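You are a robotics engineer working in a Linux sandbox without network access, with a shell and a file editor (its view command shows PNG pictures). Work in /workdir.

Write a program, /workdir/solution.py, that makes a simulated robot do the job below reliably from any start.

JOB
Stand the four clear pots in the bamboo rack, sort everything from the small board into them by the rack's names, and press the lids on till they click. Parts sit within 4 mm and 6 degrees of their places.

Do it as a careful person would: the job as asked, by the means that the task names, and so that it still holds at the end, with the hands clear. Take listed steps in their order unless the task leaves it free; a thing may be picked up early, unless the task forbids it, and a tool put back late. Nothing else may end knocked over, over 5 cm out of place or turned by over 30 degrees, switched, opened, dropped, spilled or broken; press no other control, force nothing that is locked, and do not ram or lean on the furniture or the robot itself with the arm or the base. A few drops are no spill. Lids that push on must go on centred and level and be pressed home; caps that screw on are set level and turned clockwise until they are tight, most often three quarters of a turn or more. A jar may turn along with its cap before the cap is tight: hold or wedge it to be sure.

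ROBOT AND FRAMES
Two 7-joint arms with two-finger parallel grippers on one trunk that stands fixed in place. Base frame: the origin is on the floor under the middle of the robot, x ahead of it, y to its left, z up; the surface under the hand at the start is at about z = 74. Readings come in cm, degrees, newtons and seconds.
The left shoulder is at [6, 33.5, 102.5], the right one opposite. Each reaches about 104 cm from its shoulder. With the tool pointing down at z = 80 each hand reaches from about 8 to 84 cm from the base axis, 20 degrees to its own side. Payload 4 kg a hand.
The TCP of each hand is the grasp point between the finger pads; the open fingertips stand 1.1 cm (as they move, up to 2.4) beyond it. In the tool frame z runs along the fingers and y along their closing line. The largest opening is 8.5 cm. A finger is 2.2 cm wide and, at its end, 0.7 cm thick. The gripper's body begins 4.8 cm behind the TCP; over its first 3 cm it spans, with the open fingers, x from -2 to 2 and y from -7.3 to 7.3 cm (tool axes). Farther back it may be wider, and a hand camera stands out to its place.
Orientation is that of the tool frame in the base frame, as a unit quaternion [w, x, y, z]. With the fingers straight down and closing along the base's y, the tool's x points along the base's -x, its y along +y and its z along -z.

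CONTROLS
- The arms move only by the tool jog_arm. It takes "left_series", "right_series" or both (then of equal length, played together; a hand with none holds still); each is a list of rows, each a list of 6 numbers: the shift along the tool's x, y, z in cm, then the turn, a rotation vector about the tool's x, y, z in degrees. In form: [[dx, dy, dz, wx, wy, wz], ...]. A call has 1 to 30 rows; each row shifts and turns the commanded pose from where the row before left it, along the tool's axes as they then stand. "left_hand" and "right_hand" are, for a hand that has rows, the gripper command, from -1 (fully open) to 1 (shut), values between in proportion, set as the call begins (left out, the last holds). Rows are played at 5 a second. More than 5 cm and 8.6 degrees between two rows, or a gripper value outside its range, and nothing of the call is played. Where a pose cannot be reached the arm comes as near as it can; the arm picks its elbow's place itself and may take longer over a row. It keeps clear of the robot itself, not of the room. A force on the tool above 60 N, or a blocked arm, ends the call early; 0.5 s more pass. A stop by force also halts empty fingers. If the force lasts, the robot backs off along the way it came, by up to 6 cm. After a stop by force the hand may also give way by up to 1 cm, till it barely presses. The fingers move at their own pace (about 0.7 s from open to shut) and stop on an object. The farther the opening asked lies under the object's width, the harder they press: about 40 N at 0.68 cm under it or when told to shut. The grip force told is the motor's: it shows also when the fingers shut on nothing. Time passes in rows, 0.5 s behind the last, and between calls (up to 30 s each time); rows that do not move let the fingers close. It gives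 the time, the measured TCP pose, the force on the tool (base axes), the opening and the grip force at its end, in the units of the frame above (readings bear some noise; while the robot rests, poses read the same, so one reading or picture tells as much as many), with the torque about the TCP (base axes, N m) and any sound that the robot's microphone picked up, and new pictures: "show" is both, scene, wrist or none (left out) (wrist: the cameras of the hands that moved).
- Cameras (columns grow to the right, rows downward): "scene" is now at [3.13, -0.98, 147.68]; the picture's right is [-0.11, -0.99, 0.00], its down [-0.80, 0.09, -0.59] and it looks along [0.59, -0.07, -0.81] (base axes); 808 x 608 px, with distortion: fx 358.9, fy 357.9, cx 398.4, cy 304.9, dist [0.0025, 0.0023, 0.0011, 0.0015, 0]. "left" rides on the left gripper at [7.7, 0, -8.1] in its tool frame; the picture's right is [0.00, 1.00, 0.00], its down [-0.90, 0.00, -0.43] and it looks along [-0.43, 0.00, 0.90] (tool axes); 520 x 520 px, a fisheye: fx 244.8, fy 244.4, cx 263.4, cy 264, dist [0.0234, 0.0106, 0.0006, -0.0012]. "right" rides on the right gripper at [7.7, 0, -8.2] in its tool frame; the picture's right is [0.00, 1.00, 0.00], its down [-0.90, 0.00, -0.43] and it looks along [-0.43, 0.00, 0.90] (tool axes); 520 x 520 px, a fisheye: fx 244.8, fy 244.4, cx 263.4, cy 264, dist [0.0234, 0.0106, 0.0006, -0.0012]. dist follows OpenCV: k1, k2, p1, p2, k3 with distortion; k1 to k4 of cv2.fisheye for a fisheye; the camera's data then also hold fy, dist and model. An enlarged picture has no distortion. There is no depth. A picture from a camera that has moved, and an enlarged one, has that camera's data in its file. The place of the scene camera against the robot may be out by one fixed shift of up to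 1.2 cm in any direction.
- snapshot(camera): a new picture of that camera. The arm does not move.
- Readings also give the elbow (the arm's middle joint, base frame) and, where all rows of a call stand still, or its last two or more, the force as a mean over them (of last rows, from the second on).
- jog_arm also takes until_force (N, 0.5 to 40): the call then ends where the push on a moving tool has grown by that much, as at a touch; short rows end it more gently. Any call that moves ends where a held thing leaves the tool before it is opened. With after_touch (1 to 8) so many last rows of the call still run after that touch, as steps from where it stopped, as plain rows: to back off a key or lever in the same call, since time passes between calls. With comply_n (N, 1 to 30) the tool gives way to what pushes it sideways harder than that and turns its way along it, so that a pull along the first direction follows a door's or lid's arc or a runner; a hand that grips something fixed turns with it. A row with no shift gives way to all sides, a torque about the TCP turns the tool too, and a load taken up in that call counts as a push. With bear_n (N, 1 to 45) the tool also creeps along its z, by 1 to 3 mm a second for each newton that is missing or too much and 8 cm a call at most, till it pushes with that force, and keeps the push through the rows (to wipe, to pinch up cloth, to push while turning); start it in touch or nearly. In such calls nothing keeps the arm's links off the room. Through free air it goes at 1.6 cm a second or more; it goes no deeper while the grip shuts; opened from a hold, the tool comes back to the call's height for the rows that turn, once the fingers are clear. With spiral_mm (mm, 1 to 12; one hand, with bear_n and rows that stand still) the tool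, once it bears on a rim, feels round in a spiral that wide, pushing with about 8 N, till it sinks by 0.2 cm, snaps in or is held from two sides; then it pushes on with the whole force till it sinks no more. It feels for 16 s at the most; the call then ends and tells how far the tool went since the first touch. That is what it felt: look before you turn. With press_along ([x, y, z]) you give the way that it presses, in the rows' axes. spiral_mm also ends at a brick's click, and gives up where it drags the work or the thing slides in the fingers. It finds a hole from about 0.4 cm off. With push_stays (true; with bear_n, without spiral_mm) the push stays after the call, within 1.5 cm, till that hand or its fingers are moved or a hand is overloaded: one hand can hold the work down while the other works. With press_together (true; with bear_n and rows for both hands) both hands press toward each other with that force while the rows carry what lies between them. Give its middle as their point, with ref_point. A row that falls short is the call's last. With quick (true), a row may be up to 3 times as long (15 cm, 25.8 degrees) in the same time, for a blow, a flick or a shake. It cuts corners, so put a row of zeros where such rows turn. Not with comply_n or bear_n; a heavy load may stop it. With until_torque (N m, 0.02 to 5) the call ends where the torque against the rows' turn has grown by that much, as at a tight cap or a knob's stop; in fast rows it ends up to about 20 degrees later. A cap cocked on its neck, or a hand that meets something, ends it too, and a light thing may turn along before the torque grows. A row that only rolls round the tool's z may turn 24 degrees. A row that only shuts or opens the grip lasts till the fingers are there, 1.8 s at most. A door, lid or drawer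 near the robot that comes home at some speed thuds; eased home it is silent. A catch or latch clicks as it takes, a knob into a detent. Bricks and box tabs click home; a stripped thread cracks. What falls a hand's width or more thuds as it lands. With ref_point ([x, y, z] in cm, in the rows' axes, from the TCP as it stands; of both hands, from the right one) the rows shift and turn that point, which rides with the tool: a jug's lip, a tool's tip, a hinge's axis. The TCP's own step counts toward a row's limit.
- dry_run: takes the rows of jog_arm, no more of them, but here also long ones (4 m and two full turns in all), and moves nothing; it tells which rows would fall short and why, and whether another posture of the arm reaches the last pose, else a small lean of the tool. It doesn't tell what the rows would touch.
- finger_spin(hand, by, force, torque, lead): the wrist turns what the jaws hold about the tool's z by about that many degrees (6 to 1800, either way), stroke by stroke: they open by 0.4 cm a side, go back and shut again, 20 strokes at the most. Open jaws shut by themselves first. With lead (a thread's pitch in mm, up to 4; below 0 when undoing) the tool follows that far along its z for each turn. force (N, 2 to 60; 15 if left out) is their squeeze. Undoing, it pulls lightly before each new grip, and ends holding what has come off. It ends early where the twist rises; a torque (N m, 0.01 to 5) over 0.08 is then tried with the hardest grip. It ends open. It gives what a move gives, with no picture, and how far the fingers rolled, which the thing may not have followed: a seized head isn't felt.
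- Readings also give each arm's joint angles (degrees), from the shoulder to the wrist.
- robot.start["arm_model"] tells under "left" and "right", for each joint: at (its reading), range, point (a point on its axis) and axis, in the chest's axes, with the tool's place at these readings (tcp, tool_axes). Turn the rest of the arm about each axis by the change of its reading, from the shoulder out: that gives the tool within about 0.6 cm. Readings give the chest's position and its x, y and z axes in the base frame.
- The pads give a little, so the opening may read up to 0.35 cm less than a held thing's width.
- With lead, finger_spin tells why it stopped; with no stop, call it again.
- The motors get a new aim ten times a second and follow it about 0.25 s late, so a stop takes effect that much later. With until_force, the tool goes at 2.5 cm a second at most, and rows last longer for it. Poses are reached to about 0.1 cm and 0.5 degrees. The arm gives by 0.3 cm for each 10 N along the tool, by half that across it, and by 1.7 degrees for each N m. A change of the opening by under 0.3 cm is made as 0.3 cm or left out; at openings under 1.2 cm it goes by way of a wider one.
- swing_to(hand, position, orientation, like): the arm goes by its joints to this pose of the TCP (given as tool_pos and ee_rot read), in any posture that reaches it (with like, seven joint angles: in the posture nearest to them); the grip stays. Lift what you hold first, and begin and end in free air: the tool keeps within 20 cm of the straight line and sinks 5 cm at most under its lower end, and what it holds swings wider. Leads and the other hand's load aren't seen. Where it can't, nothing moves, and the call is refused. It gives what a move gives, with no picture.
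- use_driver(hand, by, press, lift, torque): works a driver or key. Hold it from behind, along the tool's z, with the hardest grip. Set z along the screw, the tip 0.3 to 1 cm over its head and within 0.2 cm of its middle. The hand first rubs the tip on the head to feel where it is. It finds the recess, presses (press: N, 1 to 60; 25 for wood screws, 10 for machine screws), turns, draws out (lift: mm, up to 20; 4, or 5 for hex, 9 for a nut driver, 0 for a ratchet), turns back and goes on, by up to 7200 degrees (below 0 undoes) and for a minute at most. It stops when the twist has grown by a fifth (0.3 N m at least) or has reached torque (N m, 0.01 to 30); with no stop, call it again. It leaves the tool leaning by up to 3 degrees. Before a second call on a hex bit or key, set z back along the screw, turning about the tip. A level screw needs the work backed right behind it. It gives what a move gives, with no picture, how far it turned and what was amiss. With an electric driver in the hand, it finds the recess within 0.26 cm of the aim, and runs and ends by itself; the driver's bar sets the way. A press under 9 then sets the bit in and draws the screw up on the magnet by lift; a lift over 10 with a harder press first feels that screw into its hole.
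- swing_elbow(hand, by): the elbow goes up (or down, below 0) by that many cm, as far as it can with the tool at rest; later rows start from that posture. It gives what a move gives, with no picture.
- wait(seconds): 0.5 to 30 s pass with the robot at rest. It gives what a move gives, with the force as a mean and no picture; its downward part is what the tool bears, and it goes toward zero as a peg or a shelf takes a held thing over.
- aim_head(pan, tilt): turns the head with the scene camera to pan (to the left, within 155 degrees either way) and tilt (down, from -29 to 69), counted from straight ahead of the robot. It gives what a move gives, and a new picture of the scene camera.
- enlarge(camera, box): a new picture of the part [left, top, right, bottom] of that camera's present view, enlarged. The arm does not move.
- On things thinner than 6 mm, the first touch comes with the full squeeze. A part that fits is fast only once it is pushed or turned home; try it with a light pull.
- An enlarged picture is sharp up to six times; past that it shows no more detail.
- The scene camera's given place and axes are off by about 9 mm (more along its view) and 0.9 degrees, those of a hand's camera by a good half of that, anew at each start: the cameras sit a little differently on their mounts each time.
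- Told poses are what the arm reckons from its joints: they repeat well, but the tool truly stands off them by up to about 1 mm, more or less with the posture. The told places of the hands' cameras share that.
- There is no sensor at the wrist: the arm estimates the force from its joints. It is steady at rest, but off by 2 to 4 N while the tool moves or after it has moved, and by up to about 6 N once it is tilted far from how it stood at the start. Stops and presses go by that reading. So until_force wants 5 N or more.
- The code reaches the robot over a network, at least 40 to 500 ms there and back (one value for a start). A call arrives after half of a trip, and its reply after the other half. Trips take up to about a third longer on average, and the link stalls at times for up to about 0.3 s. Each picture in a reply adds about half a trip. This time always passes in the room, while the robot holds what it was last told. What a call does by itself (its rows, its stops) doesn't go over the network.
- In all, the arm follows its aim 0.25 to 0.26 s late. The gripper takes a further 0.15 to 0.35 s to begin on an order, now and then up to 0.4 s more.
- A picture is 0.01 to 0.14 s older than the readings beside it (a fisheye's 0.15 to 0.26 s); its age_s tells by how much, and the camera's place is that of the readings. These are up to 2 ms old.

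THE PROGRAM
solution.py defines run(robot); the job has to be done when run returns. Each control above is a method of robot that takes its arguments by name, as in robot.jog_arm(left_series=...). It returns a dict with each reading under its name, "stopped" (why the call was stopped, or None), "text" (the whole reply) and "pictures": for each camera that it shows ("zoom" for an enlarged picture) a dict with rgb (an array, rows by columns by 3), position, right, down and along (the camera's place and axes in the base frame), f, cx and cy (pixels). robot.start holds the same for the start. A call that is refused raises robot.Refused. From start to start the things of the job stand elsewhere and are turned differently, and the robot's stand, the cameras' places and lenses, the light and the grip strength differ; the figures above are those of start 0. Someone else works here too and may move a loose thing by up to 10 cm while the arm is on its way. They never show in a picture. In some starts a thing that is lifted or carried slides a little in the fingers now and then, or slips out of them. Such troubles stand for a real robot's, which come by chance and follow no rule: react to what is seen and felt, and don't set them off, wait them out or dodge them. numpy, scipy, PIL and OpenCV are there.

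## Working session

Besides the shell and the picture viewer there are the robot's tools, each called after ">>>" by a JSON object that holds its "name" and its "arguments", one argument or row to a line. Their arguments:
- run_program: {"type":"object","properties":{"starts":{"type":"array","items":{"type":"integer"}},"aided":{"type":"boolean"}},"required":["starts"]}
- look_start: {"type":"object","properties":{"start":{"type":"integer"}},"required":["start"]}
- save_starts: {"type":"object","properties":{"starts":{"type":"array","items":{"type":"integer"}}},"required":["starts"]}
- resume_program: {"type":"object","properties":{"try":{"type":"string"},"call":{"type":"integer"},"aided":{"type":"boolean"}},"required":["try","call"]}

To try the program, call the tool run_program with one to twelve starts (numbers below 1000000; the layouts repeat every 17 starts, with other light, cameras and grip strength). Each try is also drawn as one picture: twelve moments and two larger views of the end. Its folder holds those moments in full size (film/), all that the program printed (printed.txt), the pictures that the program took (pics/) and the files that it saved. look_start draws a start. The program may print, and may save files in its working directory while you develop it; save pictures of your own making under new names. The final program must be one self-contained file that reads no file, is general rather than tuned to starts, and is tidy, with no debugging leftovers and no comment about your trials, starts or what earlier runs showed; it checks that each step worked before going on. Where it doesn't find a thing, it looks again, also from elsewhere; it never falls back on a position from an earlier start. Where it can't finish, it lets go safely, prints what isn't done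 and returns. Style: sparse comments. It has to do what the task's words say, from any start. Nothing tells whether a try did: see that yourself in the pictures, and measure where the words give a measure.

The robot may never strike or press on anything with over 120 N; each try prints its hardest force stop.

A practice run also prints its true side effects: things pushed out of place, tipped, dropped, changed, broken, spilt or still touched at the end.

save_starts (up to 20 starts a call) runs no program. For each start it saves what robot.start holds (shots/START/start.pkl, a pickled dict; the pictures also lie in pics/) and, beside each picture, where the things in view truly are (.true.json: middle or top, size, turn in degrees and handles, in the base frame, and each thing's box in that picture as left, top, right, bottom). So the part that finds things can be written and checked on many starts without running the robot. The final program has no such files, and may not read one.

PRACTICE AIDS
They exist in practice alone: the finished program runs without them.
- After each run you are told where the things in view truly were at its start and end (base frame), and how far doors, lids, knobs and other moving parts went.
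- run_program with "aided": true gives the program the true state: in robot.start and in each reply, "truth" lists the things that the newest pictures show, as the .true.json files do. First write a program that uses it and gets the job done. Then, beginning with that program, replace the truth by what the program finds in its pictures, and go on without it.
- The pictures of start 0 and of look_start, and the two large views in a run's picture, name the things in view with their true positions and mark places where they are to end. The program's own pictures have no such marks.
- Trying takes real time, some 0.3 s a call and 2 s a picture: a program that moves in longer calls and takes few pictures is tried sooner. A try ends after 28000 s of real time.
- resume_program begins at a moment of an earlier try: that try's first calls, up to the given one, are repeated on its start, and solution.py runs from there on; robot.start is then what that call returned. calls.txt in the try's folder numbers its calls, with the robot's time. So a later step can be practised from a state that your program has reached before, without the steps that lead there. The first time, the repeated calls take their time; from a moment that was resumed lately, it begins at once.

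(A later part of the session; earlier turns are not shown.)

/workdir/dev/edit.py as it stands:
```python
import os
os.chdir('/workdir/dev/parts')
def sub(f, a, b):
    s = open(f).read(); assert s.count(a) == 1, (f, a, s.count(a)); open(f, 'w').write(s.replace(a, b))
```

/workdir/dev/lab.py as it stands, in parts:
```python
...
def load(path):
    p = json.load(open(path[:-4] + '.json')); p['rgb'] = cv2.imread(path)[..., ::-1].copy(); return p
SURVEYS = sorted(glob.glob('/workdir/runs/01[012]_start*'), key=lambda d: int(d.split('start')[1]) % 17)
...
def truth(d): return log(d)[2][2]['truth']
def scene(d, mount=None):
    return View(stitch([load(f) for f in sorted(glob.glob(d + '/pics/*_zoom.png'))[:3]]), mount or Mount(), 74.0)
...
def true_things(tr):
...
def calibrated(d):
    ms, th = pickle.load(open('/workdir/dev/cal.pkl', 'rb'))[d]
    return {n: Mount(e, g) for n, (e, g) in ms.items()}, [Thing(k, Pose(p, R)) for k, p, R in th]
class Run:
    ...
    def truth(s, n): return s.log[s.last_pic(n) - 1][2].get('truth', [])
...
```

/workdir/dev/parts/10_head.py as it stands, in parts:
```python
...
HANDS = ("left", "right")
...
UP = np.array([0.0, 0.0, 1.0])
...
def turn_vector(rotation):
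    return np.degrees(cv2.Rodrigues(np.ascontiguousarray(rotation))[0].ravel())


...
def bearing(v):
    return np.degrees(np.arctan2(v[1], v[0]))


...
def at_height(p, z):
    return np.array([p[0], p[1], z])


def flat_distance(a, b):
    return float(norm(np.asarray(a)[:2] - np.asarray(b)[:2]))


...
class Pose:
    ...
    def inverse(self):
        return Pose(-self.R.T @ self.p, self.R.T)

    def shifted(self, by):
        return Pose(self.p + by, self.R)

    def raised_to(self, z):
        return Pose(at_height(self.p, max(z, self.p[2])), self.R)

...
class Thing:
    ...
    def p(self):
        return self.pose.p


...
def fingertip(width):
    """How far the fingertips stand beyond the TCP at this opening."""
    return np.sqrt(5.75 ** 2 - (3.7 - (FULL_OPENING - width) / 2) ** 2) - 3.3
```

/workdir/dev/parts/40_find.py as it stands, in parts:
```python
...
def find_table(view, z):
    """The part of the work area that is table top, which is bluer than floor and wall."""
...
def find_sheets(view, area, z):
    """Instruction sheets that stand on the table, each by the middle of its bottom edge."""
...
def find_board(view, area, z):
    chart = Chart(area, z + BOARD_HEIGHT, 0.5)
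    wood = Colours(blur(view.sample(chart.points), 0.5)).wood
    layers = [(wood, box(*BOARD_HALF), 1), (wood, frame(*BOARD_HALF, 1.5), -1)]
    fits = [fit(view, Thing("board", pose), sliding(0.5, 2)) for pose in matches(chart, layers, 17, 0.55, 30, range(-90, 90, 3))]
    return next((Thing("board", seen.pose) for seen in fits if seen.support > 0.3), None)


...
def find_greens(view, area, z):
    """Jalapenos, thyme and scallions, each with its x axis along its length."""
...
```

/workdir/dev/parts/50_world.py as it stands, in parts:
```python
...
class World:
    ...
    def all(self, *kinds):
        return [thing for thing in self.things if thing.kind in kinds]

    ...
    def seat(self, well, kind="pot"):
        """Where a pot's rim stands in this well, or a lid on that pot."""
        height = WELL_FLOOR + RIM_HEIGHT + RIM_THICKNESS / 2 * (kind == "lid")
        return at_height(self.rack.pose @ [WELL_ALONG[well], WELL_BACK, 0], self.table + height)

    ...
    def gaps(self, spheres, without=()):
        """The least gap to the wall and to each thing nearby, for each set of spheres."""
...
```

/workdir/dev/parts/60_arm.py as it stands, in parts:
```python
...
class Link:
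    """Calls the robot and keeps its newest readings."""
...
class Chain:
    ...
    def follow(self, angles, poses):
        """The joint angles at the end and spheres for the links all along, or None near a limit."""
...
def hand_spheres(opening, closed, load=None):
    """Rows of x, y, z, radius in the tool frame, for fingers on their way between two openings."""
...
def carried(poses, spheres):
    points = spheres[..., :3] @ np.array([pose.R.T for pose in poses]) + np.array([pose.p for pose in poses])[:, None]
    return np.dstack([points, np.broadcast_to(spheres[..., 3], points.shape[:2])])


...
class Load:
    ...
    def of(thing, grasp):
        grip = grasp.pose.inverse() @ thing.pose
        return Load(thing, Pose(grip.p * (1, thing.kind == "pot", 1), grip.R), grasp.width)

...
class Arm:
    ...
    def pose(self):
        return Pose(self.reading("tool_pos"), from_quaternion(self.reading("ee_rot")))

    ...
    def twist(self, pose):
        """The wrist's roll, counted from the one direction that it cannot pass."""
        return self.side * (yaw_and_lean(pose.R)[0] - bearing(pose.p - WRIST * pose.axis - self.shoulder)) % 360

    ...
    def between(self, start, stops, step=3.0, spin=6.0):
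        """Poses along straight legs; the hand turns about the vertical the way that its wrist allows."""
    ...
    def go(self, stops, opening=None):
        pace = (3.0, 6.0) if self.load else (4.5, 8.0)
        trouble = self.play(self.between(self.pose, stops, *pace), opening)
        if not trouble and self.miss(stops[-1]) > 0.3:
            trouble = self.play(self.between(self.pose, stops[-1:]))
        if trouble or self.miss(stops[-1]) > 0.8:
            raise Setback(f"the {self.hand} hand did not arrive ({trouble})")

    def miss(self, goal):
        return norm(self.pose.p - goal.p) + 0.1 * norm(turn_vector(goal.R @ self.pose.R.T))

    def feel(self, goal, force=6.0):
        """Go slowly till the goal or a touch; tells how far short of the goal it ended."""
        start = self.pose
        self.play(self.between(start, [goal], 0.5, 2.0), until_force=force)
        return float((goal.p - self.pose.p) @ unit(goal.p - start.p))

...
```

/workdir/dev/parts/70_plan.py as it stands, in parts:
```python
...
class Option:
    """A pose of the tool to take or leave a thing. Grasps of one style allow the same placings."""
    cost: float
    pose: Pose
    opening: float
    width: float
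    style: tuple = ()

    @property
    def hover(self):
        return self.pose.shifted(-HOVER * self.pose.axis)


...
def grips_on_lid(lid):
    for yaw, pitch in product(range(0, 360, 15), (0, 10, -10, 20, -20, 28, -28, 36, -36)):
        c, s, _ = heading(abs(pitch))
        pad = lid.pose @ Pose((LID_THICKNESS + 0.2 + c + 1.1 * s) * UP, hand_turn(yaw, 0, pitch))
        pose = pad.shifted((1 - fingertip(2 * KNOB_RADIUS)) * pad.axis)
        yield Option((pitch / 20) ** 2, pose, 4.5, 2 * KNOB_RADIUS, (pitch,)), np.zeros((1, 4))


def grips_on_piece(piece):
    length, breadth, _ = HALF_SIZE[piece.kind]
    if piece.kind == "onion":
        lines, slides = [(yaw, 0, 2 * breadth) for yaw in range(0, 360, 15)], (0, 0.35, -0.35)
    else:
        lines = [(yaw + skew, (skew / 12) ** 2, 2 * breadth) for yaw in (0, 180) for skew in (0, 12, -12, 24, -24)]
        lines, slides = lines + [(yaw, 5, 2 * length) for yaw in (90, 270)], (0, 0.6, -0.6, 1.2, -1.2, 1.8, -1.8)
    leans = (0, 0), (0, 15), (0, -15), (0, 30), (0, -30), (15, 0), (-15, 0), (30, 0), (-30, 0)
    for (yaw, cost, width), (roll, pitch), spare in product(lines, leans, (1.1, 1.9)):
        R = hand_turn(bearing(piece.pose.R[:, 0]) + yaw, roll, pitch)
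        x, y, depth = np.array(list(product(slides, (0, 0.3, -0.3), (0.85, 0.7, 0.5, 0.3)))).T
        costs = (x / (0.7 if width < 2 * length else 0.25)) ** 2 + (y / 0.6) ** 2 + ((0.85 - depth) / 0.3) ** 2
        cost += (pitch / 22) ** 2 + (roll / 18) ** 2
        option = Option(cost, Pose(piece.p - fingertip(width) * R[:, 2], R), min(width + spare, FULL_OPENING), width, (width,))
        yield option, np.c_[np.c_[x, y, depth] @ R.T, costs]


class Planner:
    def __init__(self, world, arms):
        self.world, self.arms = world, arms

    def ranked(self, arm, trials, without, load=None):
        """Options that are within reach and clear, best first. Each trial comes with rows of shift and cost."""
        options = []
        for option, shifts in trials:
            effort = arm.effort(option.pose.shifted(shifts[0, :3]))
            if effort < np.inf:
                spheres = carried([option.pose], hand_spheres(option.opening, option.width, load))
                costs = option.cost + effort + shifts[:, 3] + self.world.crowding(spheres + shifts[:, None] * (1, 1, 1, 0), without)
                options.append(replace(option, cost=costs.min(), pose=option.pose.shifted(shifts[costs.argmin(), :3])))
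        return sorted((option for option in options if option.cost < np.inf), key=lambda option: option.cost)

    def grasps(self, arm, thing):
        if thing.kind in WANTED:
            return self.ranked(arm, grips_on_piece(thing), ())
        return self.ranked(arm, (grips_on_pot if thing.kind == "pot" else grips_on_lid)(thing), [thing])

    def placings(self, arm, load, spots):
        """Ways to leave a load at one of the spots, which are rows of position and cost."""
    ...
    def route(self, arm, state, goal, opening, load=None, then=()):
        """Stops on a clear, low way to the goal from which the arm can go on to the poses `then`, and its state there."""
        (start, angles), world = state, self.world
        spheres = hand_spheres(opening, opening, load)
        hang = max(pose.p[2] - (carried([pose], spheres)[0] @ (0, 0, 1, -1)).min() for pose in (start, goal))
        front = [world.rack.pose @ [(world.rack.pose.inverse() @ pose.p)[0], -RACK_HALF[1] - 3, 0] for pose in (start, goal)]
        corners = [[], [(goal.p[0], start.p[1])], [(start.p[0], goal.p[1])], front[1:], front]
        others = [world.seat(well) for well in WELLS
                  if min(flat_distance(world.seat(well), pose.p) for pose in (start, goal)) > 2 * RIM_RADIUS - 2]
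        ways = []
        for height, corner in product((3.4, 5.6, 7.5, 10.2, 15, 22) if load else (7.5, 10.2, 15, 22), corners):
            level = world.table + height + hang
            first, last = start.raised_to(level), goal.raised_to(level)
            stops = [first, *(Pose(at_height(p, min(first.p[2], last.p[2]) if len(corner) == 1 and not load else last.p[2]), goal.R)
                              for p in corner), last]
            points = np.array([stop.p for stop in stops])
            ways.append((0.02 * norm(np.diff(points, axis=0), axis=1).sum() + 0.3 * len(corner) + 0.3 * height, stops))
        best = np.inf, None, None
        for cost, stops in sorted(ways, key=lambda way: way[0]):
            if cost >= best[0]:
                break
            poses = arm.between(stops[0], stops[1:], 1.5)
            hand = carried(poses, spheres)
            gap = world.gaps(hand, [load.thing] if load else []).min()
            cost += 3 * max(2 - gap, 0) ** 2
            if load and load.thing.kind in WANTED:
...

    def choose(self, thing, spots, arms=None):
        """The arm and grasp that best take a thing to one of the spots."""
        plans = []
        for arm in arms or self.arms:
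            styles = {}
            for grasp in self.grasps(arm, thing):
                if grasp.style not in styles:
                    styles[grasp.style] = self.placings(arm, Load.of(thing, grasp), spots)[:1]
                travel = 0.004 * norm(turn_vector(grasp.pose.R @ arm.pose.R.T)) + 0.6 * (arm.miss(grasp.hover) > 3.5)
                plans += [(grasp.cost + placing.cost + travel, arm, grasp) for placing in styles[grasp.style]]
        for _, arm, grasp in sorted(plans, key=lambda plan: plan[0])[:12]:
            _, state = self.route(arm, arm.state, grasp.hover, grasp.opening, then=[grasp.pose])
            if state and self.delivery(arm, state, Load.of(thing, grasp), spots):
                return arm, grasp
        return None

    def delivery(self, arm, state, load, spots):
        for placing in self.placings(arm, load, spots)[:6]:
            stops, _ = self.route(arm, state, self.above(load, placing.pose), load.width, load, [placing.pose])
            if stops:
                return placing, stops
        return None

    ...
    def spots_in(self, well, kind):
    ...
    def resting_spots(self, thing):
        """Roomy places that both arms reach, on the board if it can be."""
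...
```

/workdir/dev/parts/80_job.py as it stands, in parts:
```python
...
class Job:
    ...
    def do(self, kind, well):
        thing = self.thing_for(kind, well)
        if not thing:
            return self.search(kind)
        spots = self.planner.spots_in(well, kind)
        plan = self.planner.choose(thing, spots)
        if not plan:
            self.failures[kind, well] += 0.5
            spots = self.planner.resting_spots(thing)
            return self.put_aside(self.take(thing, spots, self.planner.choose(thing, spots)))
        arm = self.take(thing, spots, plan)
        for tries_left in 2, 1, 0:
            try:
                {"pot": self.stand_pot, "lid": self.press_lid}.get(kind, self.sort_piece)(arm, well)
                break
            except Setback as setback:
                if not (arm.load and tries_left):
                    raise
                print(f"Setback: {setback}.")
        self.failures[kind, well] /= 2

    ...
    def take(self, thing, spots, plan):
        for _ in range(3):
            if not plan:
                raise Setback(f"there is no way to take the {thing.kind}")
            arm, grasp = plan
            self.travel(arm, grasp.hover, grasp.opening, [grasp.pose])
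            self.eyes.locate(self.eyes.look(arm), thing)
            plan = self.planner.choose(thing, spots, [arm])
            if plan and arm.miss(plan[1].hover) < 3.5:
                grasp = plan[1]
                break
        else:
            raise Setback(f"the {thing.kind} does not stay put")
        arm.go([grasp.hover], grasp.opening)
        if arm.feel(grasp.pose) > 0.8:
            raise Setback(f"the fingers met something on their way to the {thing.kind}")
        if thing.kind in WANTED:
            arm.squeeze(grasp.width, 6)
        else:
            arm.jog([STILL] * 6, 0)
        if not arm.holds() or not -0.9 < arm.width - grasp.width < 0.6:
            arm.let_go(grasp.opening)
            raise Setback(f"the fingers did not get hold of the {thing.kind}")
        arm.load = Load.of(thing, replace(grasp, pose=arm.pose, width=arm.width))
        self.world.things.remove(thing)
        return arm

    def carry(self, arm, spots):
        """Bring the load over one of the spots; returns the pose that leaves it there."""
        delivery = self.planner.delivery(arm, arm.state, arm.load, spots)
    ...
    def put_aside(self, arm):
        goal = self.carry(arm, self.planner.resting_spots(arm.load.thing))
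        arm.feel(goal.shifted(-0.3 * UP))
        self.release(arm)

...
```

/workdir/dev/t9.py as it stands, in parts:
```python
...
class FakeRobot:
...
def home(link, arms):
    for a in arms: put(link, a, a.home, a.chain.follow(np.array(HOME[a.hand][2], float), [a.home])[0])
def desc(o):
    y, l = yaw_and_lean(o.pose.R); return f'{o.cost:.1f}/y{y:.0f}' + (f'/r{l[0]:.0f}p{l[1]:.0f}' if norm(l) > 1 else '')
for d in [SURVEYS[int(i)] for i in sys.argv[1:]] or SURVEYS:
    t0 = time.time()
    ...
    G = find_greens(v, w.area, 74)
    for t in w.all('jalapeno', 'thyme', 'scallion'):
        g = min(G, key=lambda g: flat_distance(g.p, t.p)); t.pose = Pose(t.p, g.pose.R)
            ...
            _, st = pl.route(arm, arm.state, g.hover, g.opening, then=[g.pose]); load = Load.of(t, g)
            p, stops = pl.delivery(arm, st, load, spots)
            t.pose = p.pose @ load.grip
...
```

View /workdir/dev/m0.png

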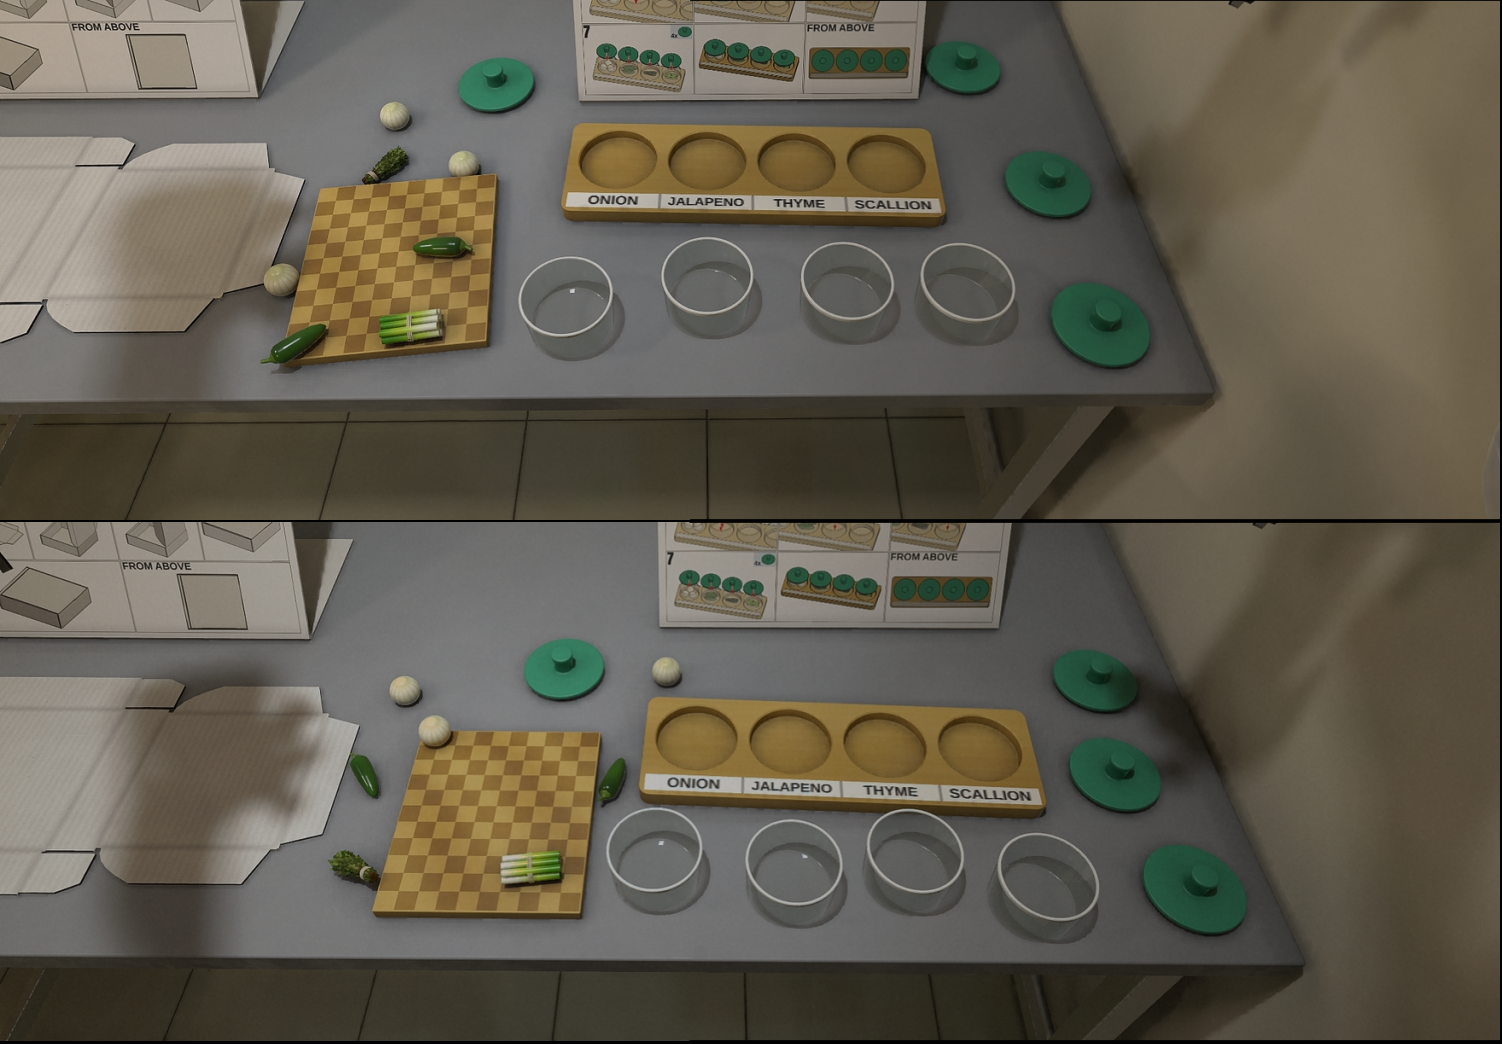

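```bash
cd /workdir/dev && cat > t20.py <<'EOF'
import sys
args=sys.argv[1:]; sys.argv=sys.argv[:1]
src=open('t9.py').read(); exec(src[:src.index('for d in [SURVEYS')])
def setup(i):
    d=SURVEYS[i]; m, th = calibrated(d); v = scene(d, m['scene']); T = true_things(truth(d))
    w = World(); w.area = find_table(v, 74); w.rack = [t for t in T if t.kind == 'rack'][0]; w.board = find_board(v, w.area, 74)
    w.sheets = find_sheets(v, ((w.rack.p[0] + 3, 100), (w.area[1][0], 85)), 74)
    w.things = [t for t in T if t.kind != 'rack']
    G = find_greens(v, w.area, 74)
    for t in w.all('jalapeno', 'thyme', 'scallion'):
        g = min(G, key=lambda g: flat_distance(g.p, t.p)); t.pose = Pose(t.p, g.pose.R)
    for i,t in enumerate(w.all('pot')): t.pose=Pose(w.seat(i))
    link = Link(FakeRobot(d)); arms = [Arm(link, h) for h in HANDS]; home(link,arms)
    return w,arms,Planner(w, arms)
if args:
    w,arms,pl=setup(int(args[0])); t=min(w.all(args[1]),key=lambda t:flat_distance(t.p,[float(args[2]),float(args[3])]))
    print([(s.p,bearing(s.pose.R[:,0]).round()) for s in w.sheets], t.p, bearing(t.pose.R[:,0]))
    for arm in arms:
        G=pl.grasps(arm,t); print(arm.hand,len(G))
        for g in G[:6]:
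            st=pl.route(arm,arm.state,g.hover,g.opening,then=[g.pose])[1]; load=Load.of(t,g)
            spots=pl.spots_in(int(args[4]),t.kind)
            print('  ',desc(g),(t.pose.inverse()@(g.pose.p+fingertip(g.width)*g.pose.axis)),g.opening,'route',bool(st),'placings',len(pl.placings(arm,load,spots)),'delivery',st and bool(pl.delivery(arm,st,load,spots)), 'gap',w.gaps(carried([g.pose],hand_spheres(g.opening,g.width)),[t]).min().round(2),w.gaps(carried([g.pose],load.spheres),[t]).min().round(2))
EOF
python t20.py 3 lid 84 -33 3; python t20.py 11 jalapeno 54 11 1;  python t20.py 1 thyme 68 36 2; python t20.py 13 thyme 0 0 2
```

```text
[(array([79.3, -6.2, 74. ]), np.float64(-90.0)), (array([80.1, 63.8, 74. ]), np.float64(-90.0))] [ 84.6 -33.6  74.6] 0.0
left 0
right 8
   2.3/y-150/r0p28 [0.41 0.23 1.07] 4.5 route False placings 23 delivery None gap 1.45 0.9
   2.4/y-150/r0p20 [0.3  0.17 0.93] 4.5 route True placings 25 delivery False gap 0.56 0.9
   3.3/y-150/r0p36 [0.51 0.29 1.2 ] 4.5 route False placings 21 delivery None gap 1.04 0.9
   3.3/y-165/r-0p36 [0.57 0.15 1.2 ] 4.5 route False placings 22 delivery None gap 0.62 0.9
   3.4/y-165/r-0p28 [0.45 0.12 1.07] 4.5 route False placings 23 delivery None gap 0.13 0.9
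   3.4/y30/r-0p-28 [0.41 0.23 1.07] 4.5 route False placings 20 delivery None gap 1.45 0.9
[(array([ 77.8, -13.6,  74. ]), np.float64(-90.0)), (array([75. , 64.4, 74. ]), np.float64(-90.0))] [54.2 11.4 75.1] 165.0
left 13
   12.4/y75 [ 0.    0.6  -0.85] 7.1 route True placings 0 delivery False gap 0.21 0.32
   13.2/y-105 [ 0.    0.6  -0.85] 7.1 route True placings 0 delivery False gap 0.21 0.32
   13.2/y75 [ 0.    0.6  -0.85] 7.9 route True placings 0 delivery False gap 0.11 0.32
   13.5/y75/r-0p15 [ 0.    0.76 -0.52] 7.1 route True placings 0 delivery False gap 0.11 0.32
   13.9/y-105 [ 0.    0.6  -0.85] 7.9 route True placings 0 delivery False gap 0.11 0.32
   14.1/y-105/r0p-15 [ 0.    0.76 -0.52] 7.1 route True placings 0 delivery False gap 0.11 0.32
right 8
   12.8/y-105 [ 0.    0.6  -0.85] 7.1 route True placings 0 delivery False gap 0.21 0.32
   13.6/y-105 [ 0.    0.6  -0.85] 7.9 route True placings 0 delivery False gap 0.11 0.32
   13.9/y75 [ 0.    0.6  -0.85] 7.1 route True placings 0 delivery False gap 0.21 0.32
   14.7/y75 [ 0.    0.6  -0.85] 7.9 route True placings 0 delivery False gap 0.11 0.32
   15.2/y-27/r0p-30 [-1.67  0.36  0.64] 3.1 route True placings 106 delivery True gap 0.19 0.32
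   15.8/y153/r0p30 [-1.67  0.36  0.64] 3.1 route True placings 106 delivery True gap 0.19 0.32
[(array([81.3, -7.9, 74. ]), np.float64(-88.0)), (array([80.9, 64.9, 74. ]), np.float64(-91.0))] [68.  36.3 74.9] 65.0
left 40
   8.3/y53 [ 1.82 -0.08 -0.7 ] 4.3 route True placings 27 delivery True gap 0.52 -0.87
   8.5/y53/r0p-15 [ 1.98 -0.11 -0.36] 4.3 route True placings 27 delivery True gap 0.54 -0.87
   8.5/y41 [ 1.22 -0.21 -0.7 ] 4.3 route True placings 26 delivery True gap 0.41 -0.83
   8.5/y65 [ 1.8  0.3 -0.7] 4.3 route True placings 27 delivery True gap 0.12 -0.9
   8.6/y-139 [ 1.22 -0.21 -0.7 ] 4.3 route True placings 26 delivery True gap 0.41 -0.83
   8.6/y-127 [ 1.82 -0.08 -0.7 ] 4.3 route True placings 26 delivery True gap 0.52 -0.87
right 0
[(array([ 73.7, -12.5,  74. ]), np.float64(-91.0)), (array([76.5, 63.9, 74. ]), np.float64(-91.0))] [37.8 22.5 74.9] 70.0
left 53
   8.6/y70 [-1.2  0.3 -0.3] 3.5 route True placings 38 delivery True gap 0.15 0.7
   8.9/y70/r-0p15 [-1.24  0.3   0.02] 3.5 route True placings 38 delivery True gap 0.19 0.7
   9.1/y58/r0p-30 [ 0.21  0.26 -0.26] 3.5 route True placings 39 delivery True gap 0.15 0.67
   9.2/y-110 [-1.2  0.3 -0.3] 3.5 route True placings 39 delivery True gap 0.15 0.7
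   9.4/y-110/r0p-15 [-1.24  0.3   0.02] 3.5 route True placings 39 delivery True gap 0.19 0.7
   9.6/y58/r-15p0 [-1.25 -0.11 -0.21] 3.5 route False placings 38 delivery None gap 0.29 0.17
right 27
   8.8/y-110 [-1.2  0.3 -0.3] 3.5 route True placings 106 delivery True gap 0.15 0.7
   9.3/y-122/r0p30 [ 0.21  0.26 -0.26] 3.5 route True placings 106 delivery True gap 0.15 0.67
   9.9/y-122 [-1.76  0.37 -0.7 ] 3.5 route True placings 106 delivery True gap 0.36 0.41
   10.0/y-122/r15p-0 [-1.25 -0.11 -0.21] 3.5 route True placings 106 delivery True gap 0.29 0.17
   10.0/y-122 [-1.7   0.67 -0.7 ] 4.3 route True placings 106 delivery True gap 0.27 0.67
   11.7/y-20 [ 0.   0.6 -0.7] 7.699999999999999 route True placings 0 delivery False gap 0.36 0.41
```

```bash
cd /workdir/dev && cat > t21.py <<'EOF'
exec(open('t20.py').read().split('if args:')[0])
w,arms,pl=setup(3); t=min(w.all('lid'),key=lambda t:flat_distance(t.p,[84,-33])); arm=arms[1]
print(arm.chain.limits.tolist())
for g in pl.grasps(arm,t)[:4]:
    start,ang=arm.state
    stops=[start,g.hover.raised_to(start.p[2]-15),g.hover,g.pose]
    print(desc(g),'twist',arm.twist(g.pose))
    J=ang
    for ps in arm.between(start,stops[1:],5,12):
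        e=arm.chain.follow(J,[ps])
        if e is None: print('  fail at',ps.p,J.round()); break
        J=e[0]
    else:
        print('  ok',J.round())
    for s in (stops[1],g.hover,g.pose): print('   gaps',w.gaps(carried([s],hand_spheres(4.5,4.5)),[t]).round(1))
    load=Load.of(t,g)
    for dz in (0,3,6,9): print('   load gaps',dz,w.gaps(carried([g.pose.shifted(dz*UP)],hand_spheres(2.4,2.4,load)),[t]).round(1))
EOF
python t21.py
```

```text
[[-175.0, 175.0], [-126.0, 126.0], [-175.0, 175.0], [2.0, 145.0], [-175.0, 175.0], [-117.0, 117.0], [-175.0, 175.0]]
2.3/y-150/r0p28 twist 143.2999273117878
  ok [  3.  67.  27.  54. -56.  50.  67.]
   gaps [[ 1.  21.9 61.1  5.5 73.5]]
   gaps [[ 1.  11.  56.5  3.4 73.1]]
   gaps [[ 2.7  8.3 54.4  1.5 71.2]]
   load gaps 0 [[ 2.7  8.7 54.5  0.9 70.9]]
   load gaps 3 [[ 2.7  9.1 55.   0.9 70.9]]
   load gaps 6 [[ 2.7 10.  55.3  0.9 70.9]]
   load gaps 9 [[ 2.7 11.6 55.7  0.9 70.9]]
2.4/y-150/r0p20 twist 145.34319053670944
  ok [  3.  71.  30.  40. -46.  61.  52.]
   gaps [[ 3.2 22.  60.8  4.7 72.1]]
   gaps [[ 3.2 11.5 56.1  1.8 71.8]]
   gaps [[ 4.4  8.8 54.2  0.6 70.6]]
   load gaps 0 [[ 4.4  9.  54.2  0.6 70.6]]
   load gaps 3 [[ 4.4  9.1 54.8  0.6 70.6]]
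   load gaps 6 [[ 4.4 10.  55.3  0.6 70.6]]
   load gaps 9 [[ 4.4 11.6 55.7  0.6 70.6]]
3.3/y-150/r0p36 twist 141.21033250758418
  ok [  0.  64.  21.  64. -68.  42.  83.]
   gaps [[-1.  21.8 61.4  6.3 74.5]]
   gaps [[-1.  10.4 56.9  4.7 74.  10.8]]
   gaps [[ 1.   7.8 54.6  1.8 71.6  8.7  7.8]]
   load gaps 0 [[ 1.   8.1 54.7  0.9 70.9  8.7  7.8]]
   load gaps 3 [[ 1.   9.1 55.1  0.9 70.9 10.2 10.4]]
   load gaps 6 [[ 1.  10.  55.3  0.9 70.9]]
   load gaps 9 [[ 1.  11.6 55.7  0.9 70.9]]
3.3/y-165/r-0p36 twist 160.24393212913583
  ok [  6.  62.  24.  71. -71.  30.  72.]
   gaps [[ 3.9 21.5 59.4  5.4 72. ]]
   gaps [[ 3.9  9.8 54.6  3.5 71.5  9.5 10.3]]
   gaps [[ 4.9  7.8 53.1  0.6 70.   8.1  7.5]]
   load gaps 0 [[ 4.9  8.  53.1  0.9 70.   8.1  7.5]]
   load gaps 3 [[ 4.9  9.1 53.6  0.9 70.   9.6 10. ]]
   load gaps 6 [[ 4.9 10.  54.3  0.9 70.1]]
   load gaps 9 [[ 4.9 11.6 55.2  0.9 70.2]]
```

```bash
cd /workdir/dev && python - <<'EOF'
from edit import *
sub('70_plan.py','product(range(0, 360, 15), (0, 10, -10, 20, -20, 28, -28, 36, -36)):','product(np.arange(0, 360, 7.5), (0, 10, -10, *range(18, 37, 6), *range(-36, -17, 6))):')
sub('70_plan.py','''        lines = [(yaw + skew, (skew / 12) ** 2, 2 * breadth) for yaw in (0, 180) for skew in (0, 12, -12, 24, -24)]
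        lines, slides = lines + [(yaw, 5, 2 * length) for yaw in (90, 270)], (0, 0.6, -0.6, 1.2, -1.2, 1.8, -1.8)
''','''        lines = [(yaw + skew, (skew / 12) ** 2, 2 * breadth) for yaw in (0, 180) for skew in (0, 12, -12, 24, -24)]
        lines += [(yaw + skew, 5 + (skew / 10) ** 2, 2 * length) for yaw in (90, 270) for skew in (0, 10, -10)]
        slides = 0, 0.3, -0.3, 0.6, -0.6, 1.2, -1.2, 1.8, -1.8
''')
sub('70_plan.py','''        self.world, self.arms = world, arms
''','''        self.world, self.arms, self.missed = world, arms, []
''')
sub('70_plan.py','''                spheres = carried([option.pose], hand_spheres(option.opening, option.width, load))
''','''                effort += 3 * sum(norm(pose.p - option.pose.p) < 2.5 and norm(turn_vector(pose.R @ option.pose.R.T)) < 20
                                  for pose in self.missed)
                spheres = carried([option.pose], hand_spheres(option.opening, option.width, load))
''')
sub('70_plan.py','''        for height, corner in product((3.4, 5.6, 7.5, 10.2, 15, 22) if load else (7.5, 10.2, 15, 22), corners):
            level = world.table + height + hang
            first, last = start.raised_to(level), goal.raised_to(level)
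            stops = [first, *(Pose(at_height(p, min(first.p[2], last.p[2]) if len(corner) == 1 and not load else last.p[2]), goal.R)
                              for p in corner), last]
            points = np.array([stop.p for stop in stops])
            ways.append((0.02 * norm(np.diff(points, axis=0), axis=1).sum() + 0.3 * len(corner) + 0.3 * height, stops))
''','''        for height, corner, R in product((3.4, 5.6, 7.5, 10.2, 15, 22) if load else (7.5, 10.2, 15, 22), corners, (goal.R, start.R)):
            level = world.table + height + hang
            first, last = start.raised_to(level), goal.raised_to(level)
            stops = [first, *(Pose(at_height(p, min(first.p[2], last.p[2])), R) for p in corner), last]
            length = norm(np.diff([stop.p for stop in stops], axis=0), axis=1).sum()
            if corner or R is goal.R:
                ways.append((0.02 * length + 0.3 * len(corner) + 0.3 * height, stops))
''')
sub('70_plan.py','''    def choose(self, thing, spots, arms=None):
        """The arm and grasp that best take a thing to one of the spots."""
        plans = []
        for arm in arms or self.arms:
            styles = {}
            for grasp in self.grasps(arm, thing):
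                if grasp.style not in styles:
                    styles[grasp.style] = self.placings(arm, Load.of(thing, grasp), spots)[:1]
                travel = 0.004 * norm(turn_vector(grasp.pose.R @ arm.pose.R.T)) + 0.6 * (arm.miss(grasp.hover) > 3.5)
                plans += [(grasp.cost + placing.cost + travel, arm, grasp) for placing in styles[grasp.style]]
        for _, arm, grasp in sorted(plans, key=lambda plan: plan[0])[:12]:
''','''    def choose(self, thing, spots, arms=None):
        """The arm and grasp that best take a thing to one of the spots."""
        plans = []
        for arm in arms or self.arms:
            styles = {}
            for grasp in self.grasps(arm, thing):
                if grasp.style not in styles:
                    styles[grasp.style] = self.placings(arm, Load.of(thing, grasp), spots)[:1]
                travel = 0.004 * norm(turn_vector(grasp.pose.R @ arm.pose.R.T)) + 0.6 * (arm.miss(grasp.hover) > 3.5)
                plans += [(grasp.cost + placing.cost + travel, arm, grasp) for placing in styles[grasp.style]]
        for _, arm, grasp in sorted(plans, key=lambda plan: plan[0])[:20]:
''')
sub('80_job.py','''        if not plan:
            self.failures[kind, well] += 0.5
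            spots = self.planner.resting_spots(thing)
            return self.put_aside(self.take(thing, spots, self.planner.choose(thing, spots)))
''','''        if not plan or plan[1].cost > 4:
            halfway = self.planner.resting_spots(thing)
            relay = self.planner.choose(thing, halfway)
            if not plan or relay and relay[1].cost < plan[1].cost - 3:
                self.failures[kind, well] += 0.5
                return self.put_aside(self.take(thing, halfway, relay))
''')
sub('80_job.py','''        if arm.feel(grasp.pose) > 0.8:
''','''        self.planner.missed.append(grasp.pose)
        if arm.feel(grasp.pose) > 0.8:
''')
sub('80_job.py','''        self.world.things.remove(thing)
        return arm
''','''        self.world.things.remove(thing)
        arm.go([arm.pose.shifted(2 * UP)])
        self.planner.missed.pop()
        return arm
''')
EOF
python t20.py 3 lid 84 -33 3; python t20.py 11 jalapeno 54 11 1 | head -5
```

```text
[(array([79.3, -6.2, 74. ]), np.float64(-90.0)), (array([80.1, 63.8, 74. ]), np.float64(-90.0))] [ 84.6 -33.6  74.6] 0.0
left 0
right 24
   2.0/y-158/r-0p24 [0.38 0.16 1.  ] 4.5 route False placings 24 delivery None gap 0.57 0.9
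   2.2/y-150/r-0p24 [0.35 0.2  1.  ] 4.5 route False placings 24 delivery None gap 1.04 0.9
   2.3/y-158/r-0p30 [0.46 0.19 1.1 ] 4.5 route False placings 23 delivery None gap 1.01 0.9
   2.4/y-150/r0p30 [0.43 0.25 1.1 ] 4.5 route False placings 23 delivery None gap 1.52 0.9
   2.5/y-142/r0p24 [0.32 0.25 1.  ] 4.5 route False placings 24 delivery None gap 0.7 0.9
   2.7/y-142/r0p30 [0.4 0.3 1.1] 4.5 route False placings 22 delivery None gap 0.76 0.9
[(array([ 77.8, -13.6,  74. ]), np.float64(-90.0)), (array([75. , 64.4, 74. ]), np.float64(-90.0))] [54.2 11.4 75.1] 165.0
left 31
   6.6/y85 [ 0.    0.   -0.85] 7.1 route True placings 0 delivery False gap 0.34 0.32
   6.6/y85 [ 0.    0.   -0.85] 7.9 route True placings 0 delivery False gap 0.3 0.32
   7.4/y-95 [ 0.    0.   -0.85] 7.1 route True placings 0 delivery False gap 0.34 0.32
```

```bash
cd /workdir/dev && python - <<'EOF'
from edit import *
sub('80_job.py','''        arm.go([arm.pose.shifted(2 * UP)])
        self.planner.missed.pop()
''','')
for f in ('80_job.py','70_plan.py'):
    s=open(f).read().replace('.missed','.tried'); open(f,'w').write(s)
EOF
cat > t21.py <<'EOF'
exec(open('t20.py').read().split('if args:')[0])
w,arms,pl=setup(3); t=min(w.all('lid'),key=lambda t:flat_distance(t.p,[84,-33])); arm=arms[1]
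print(w.area)
for g in pl.grasps(arm,t)[:8]:
    start,ang=arm.state
    stops=[start,g.hover.raised_to(start.p[2]-15),g.hover,g.pose]
    e=arm.chain.follow(ang,arm.between(start,stops[1:],5,12))
    print(desc(g),e and (e[0].round(), w.gaps(e[1]).min(axis=0).round(1), e[1][-1,[3,8],:3].round()))
EOF
python t21.py
```

```text
((np.float64(39.5), 98.0), (np.float64(-49.0), 54.0))
2.0/y-158/r-0p24 (array([  6.,  68.,  31.,  51., -52.,  52.,  52.]), array([-0.8, 25.4, 58.5, 11.3, 75. ]), array([[ 45., -29., 118.],
       [ 72., -39., 106.]]))
2.2/y-150/r-0p24 (array([  3.,  69.,  29.,  47., -51.,  55.,  59.]), array([-1.7, 26. , 59.2, 11.8, 76.4]), array([[ 45., -31., 117.],
       [ 73., -40., 106.]]))
2.3/y-158/r-0p30 (array([  5.,  65.,  28.,  60., -60.,  43.,  64.]), array([-2.9, 24.5, 59.8, 13.8, 76.6]), array([[ 44., -30., 120.],
       [ 70., -40., 105.]]))
2.4/y-150/r0p30 None
2.5/y-142/r0p24 None
2.7/y-142/r0p30 None
3.1/y-150/r0p18 None
3.1/y-165/r-0p30 (array([  8.,  64.,  30.,  63., -60.,  39.,  56.]), array([-1.9, 23.7, 58.9, 13.2, 74.8]), array([[ 44., -28., 121.],
       [ 69., -38., 105.]]))
```

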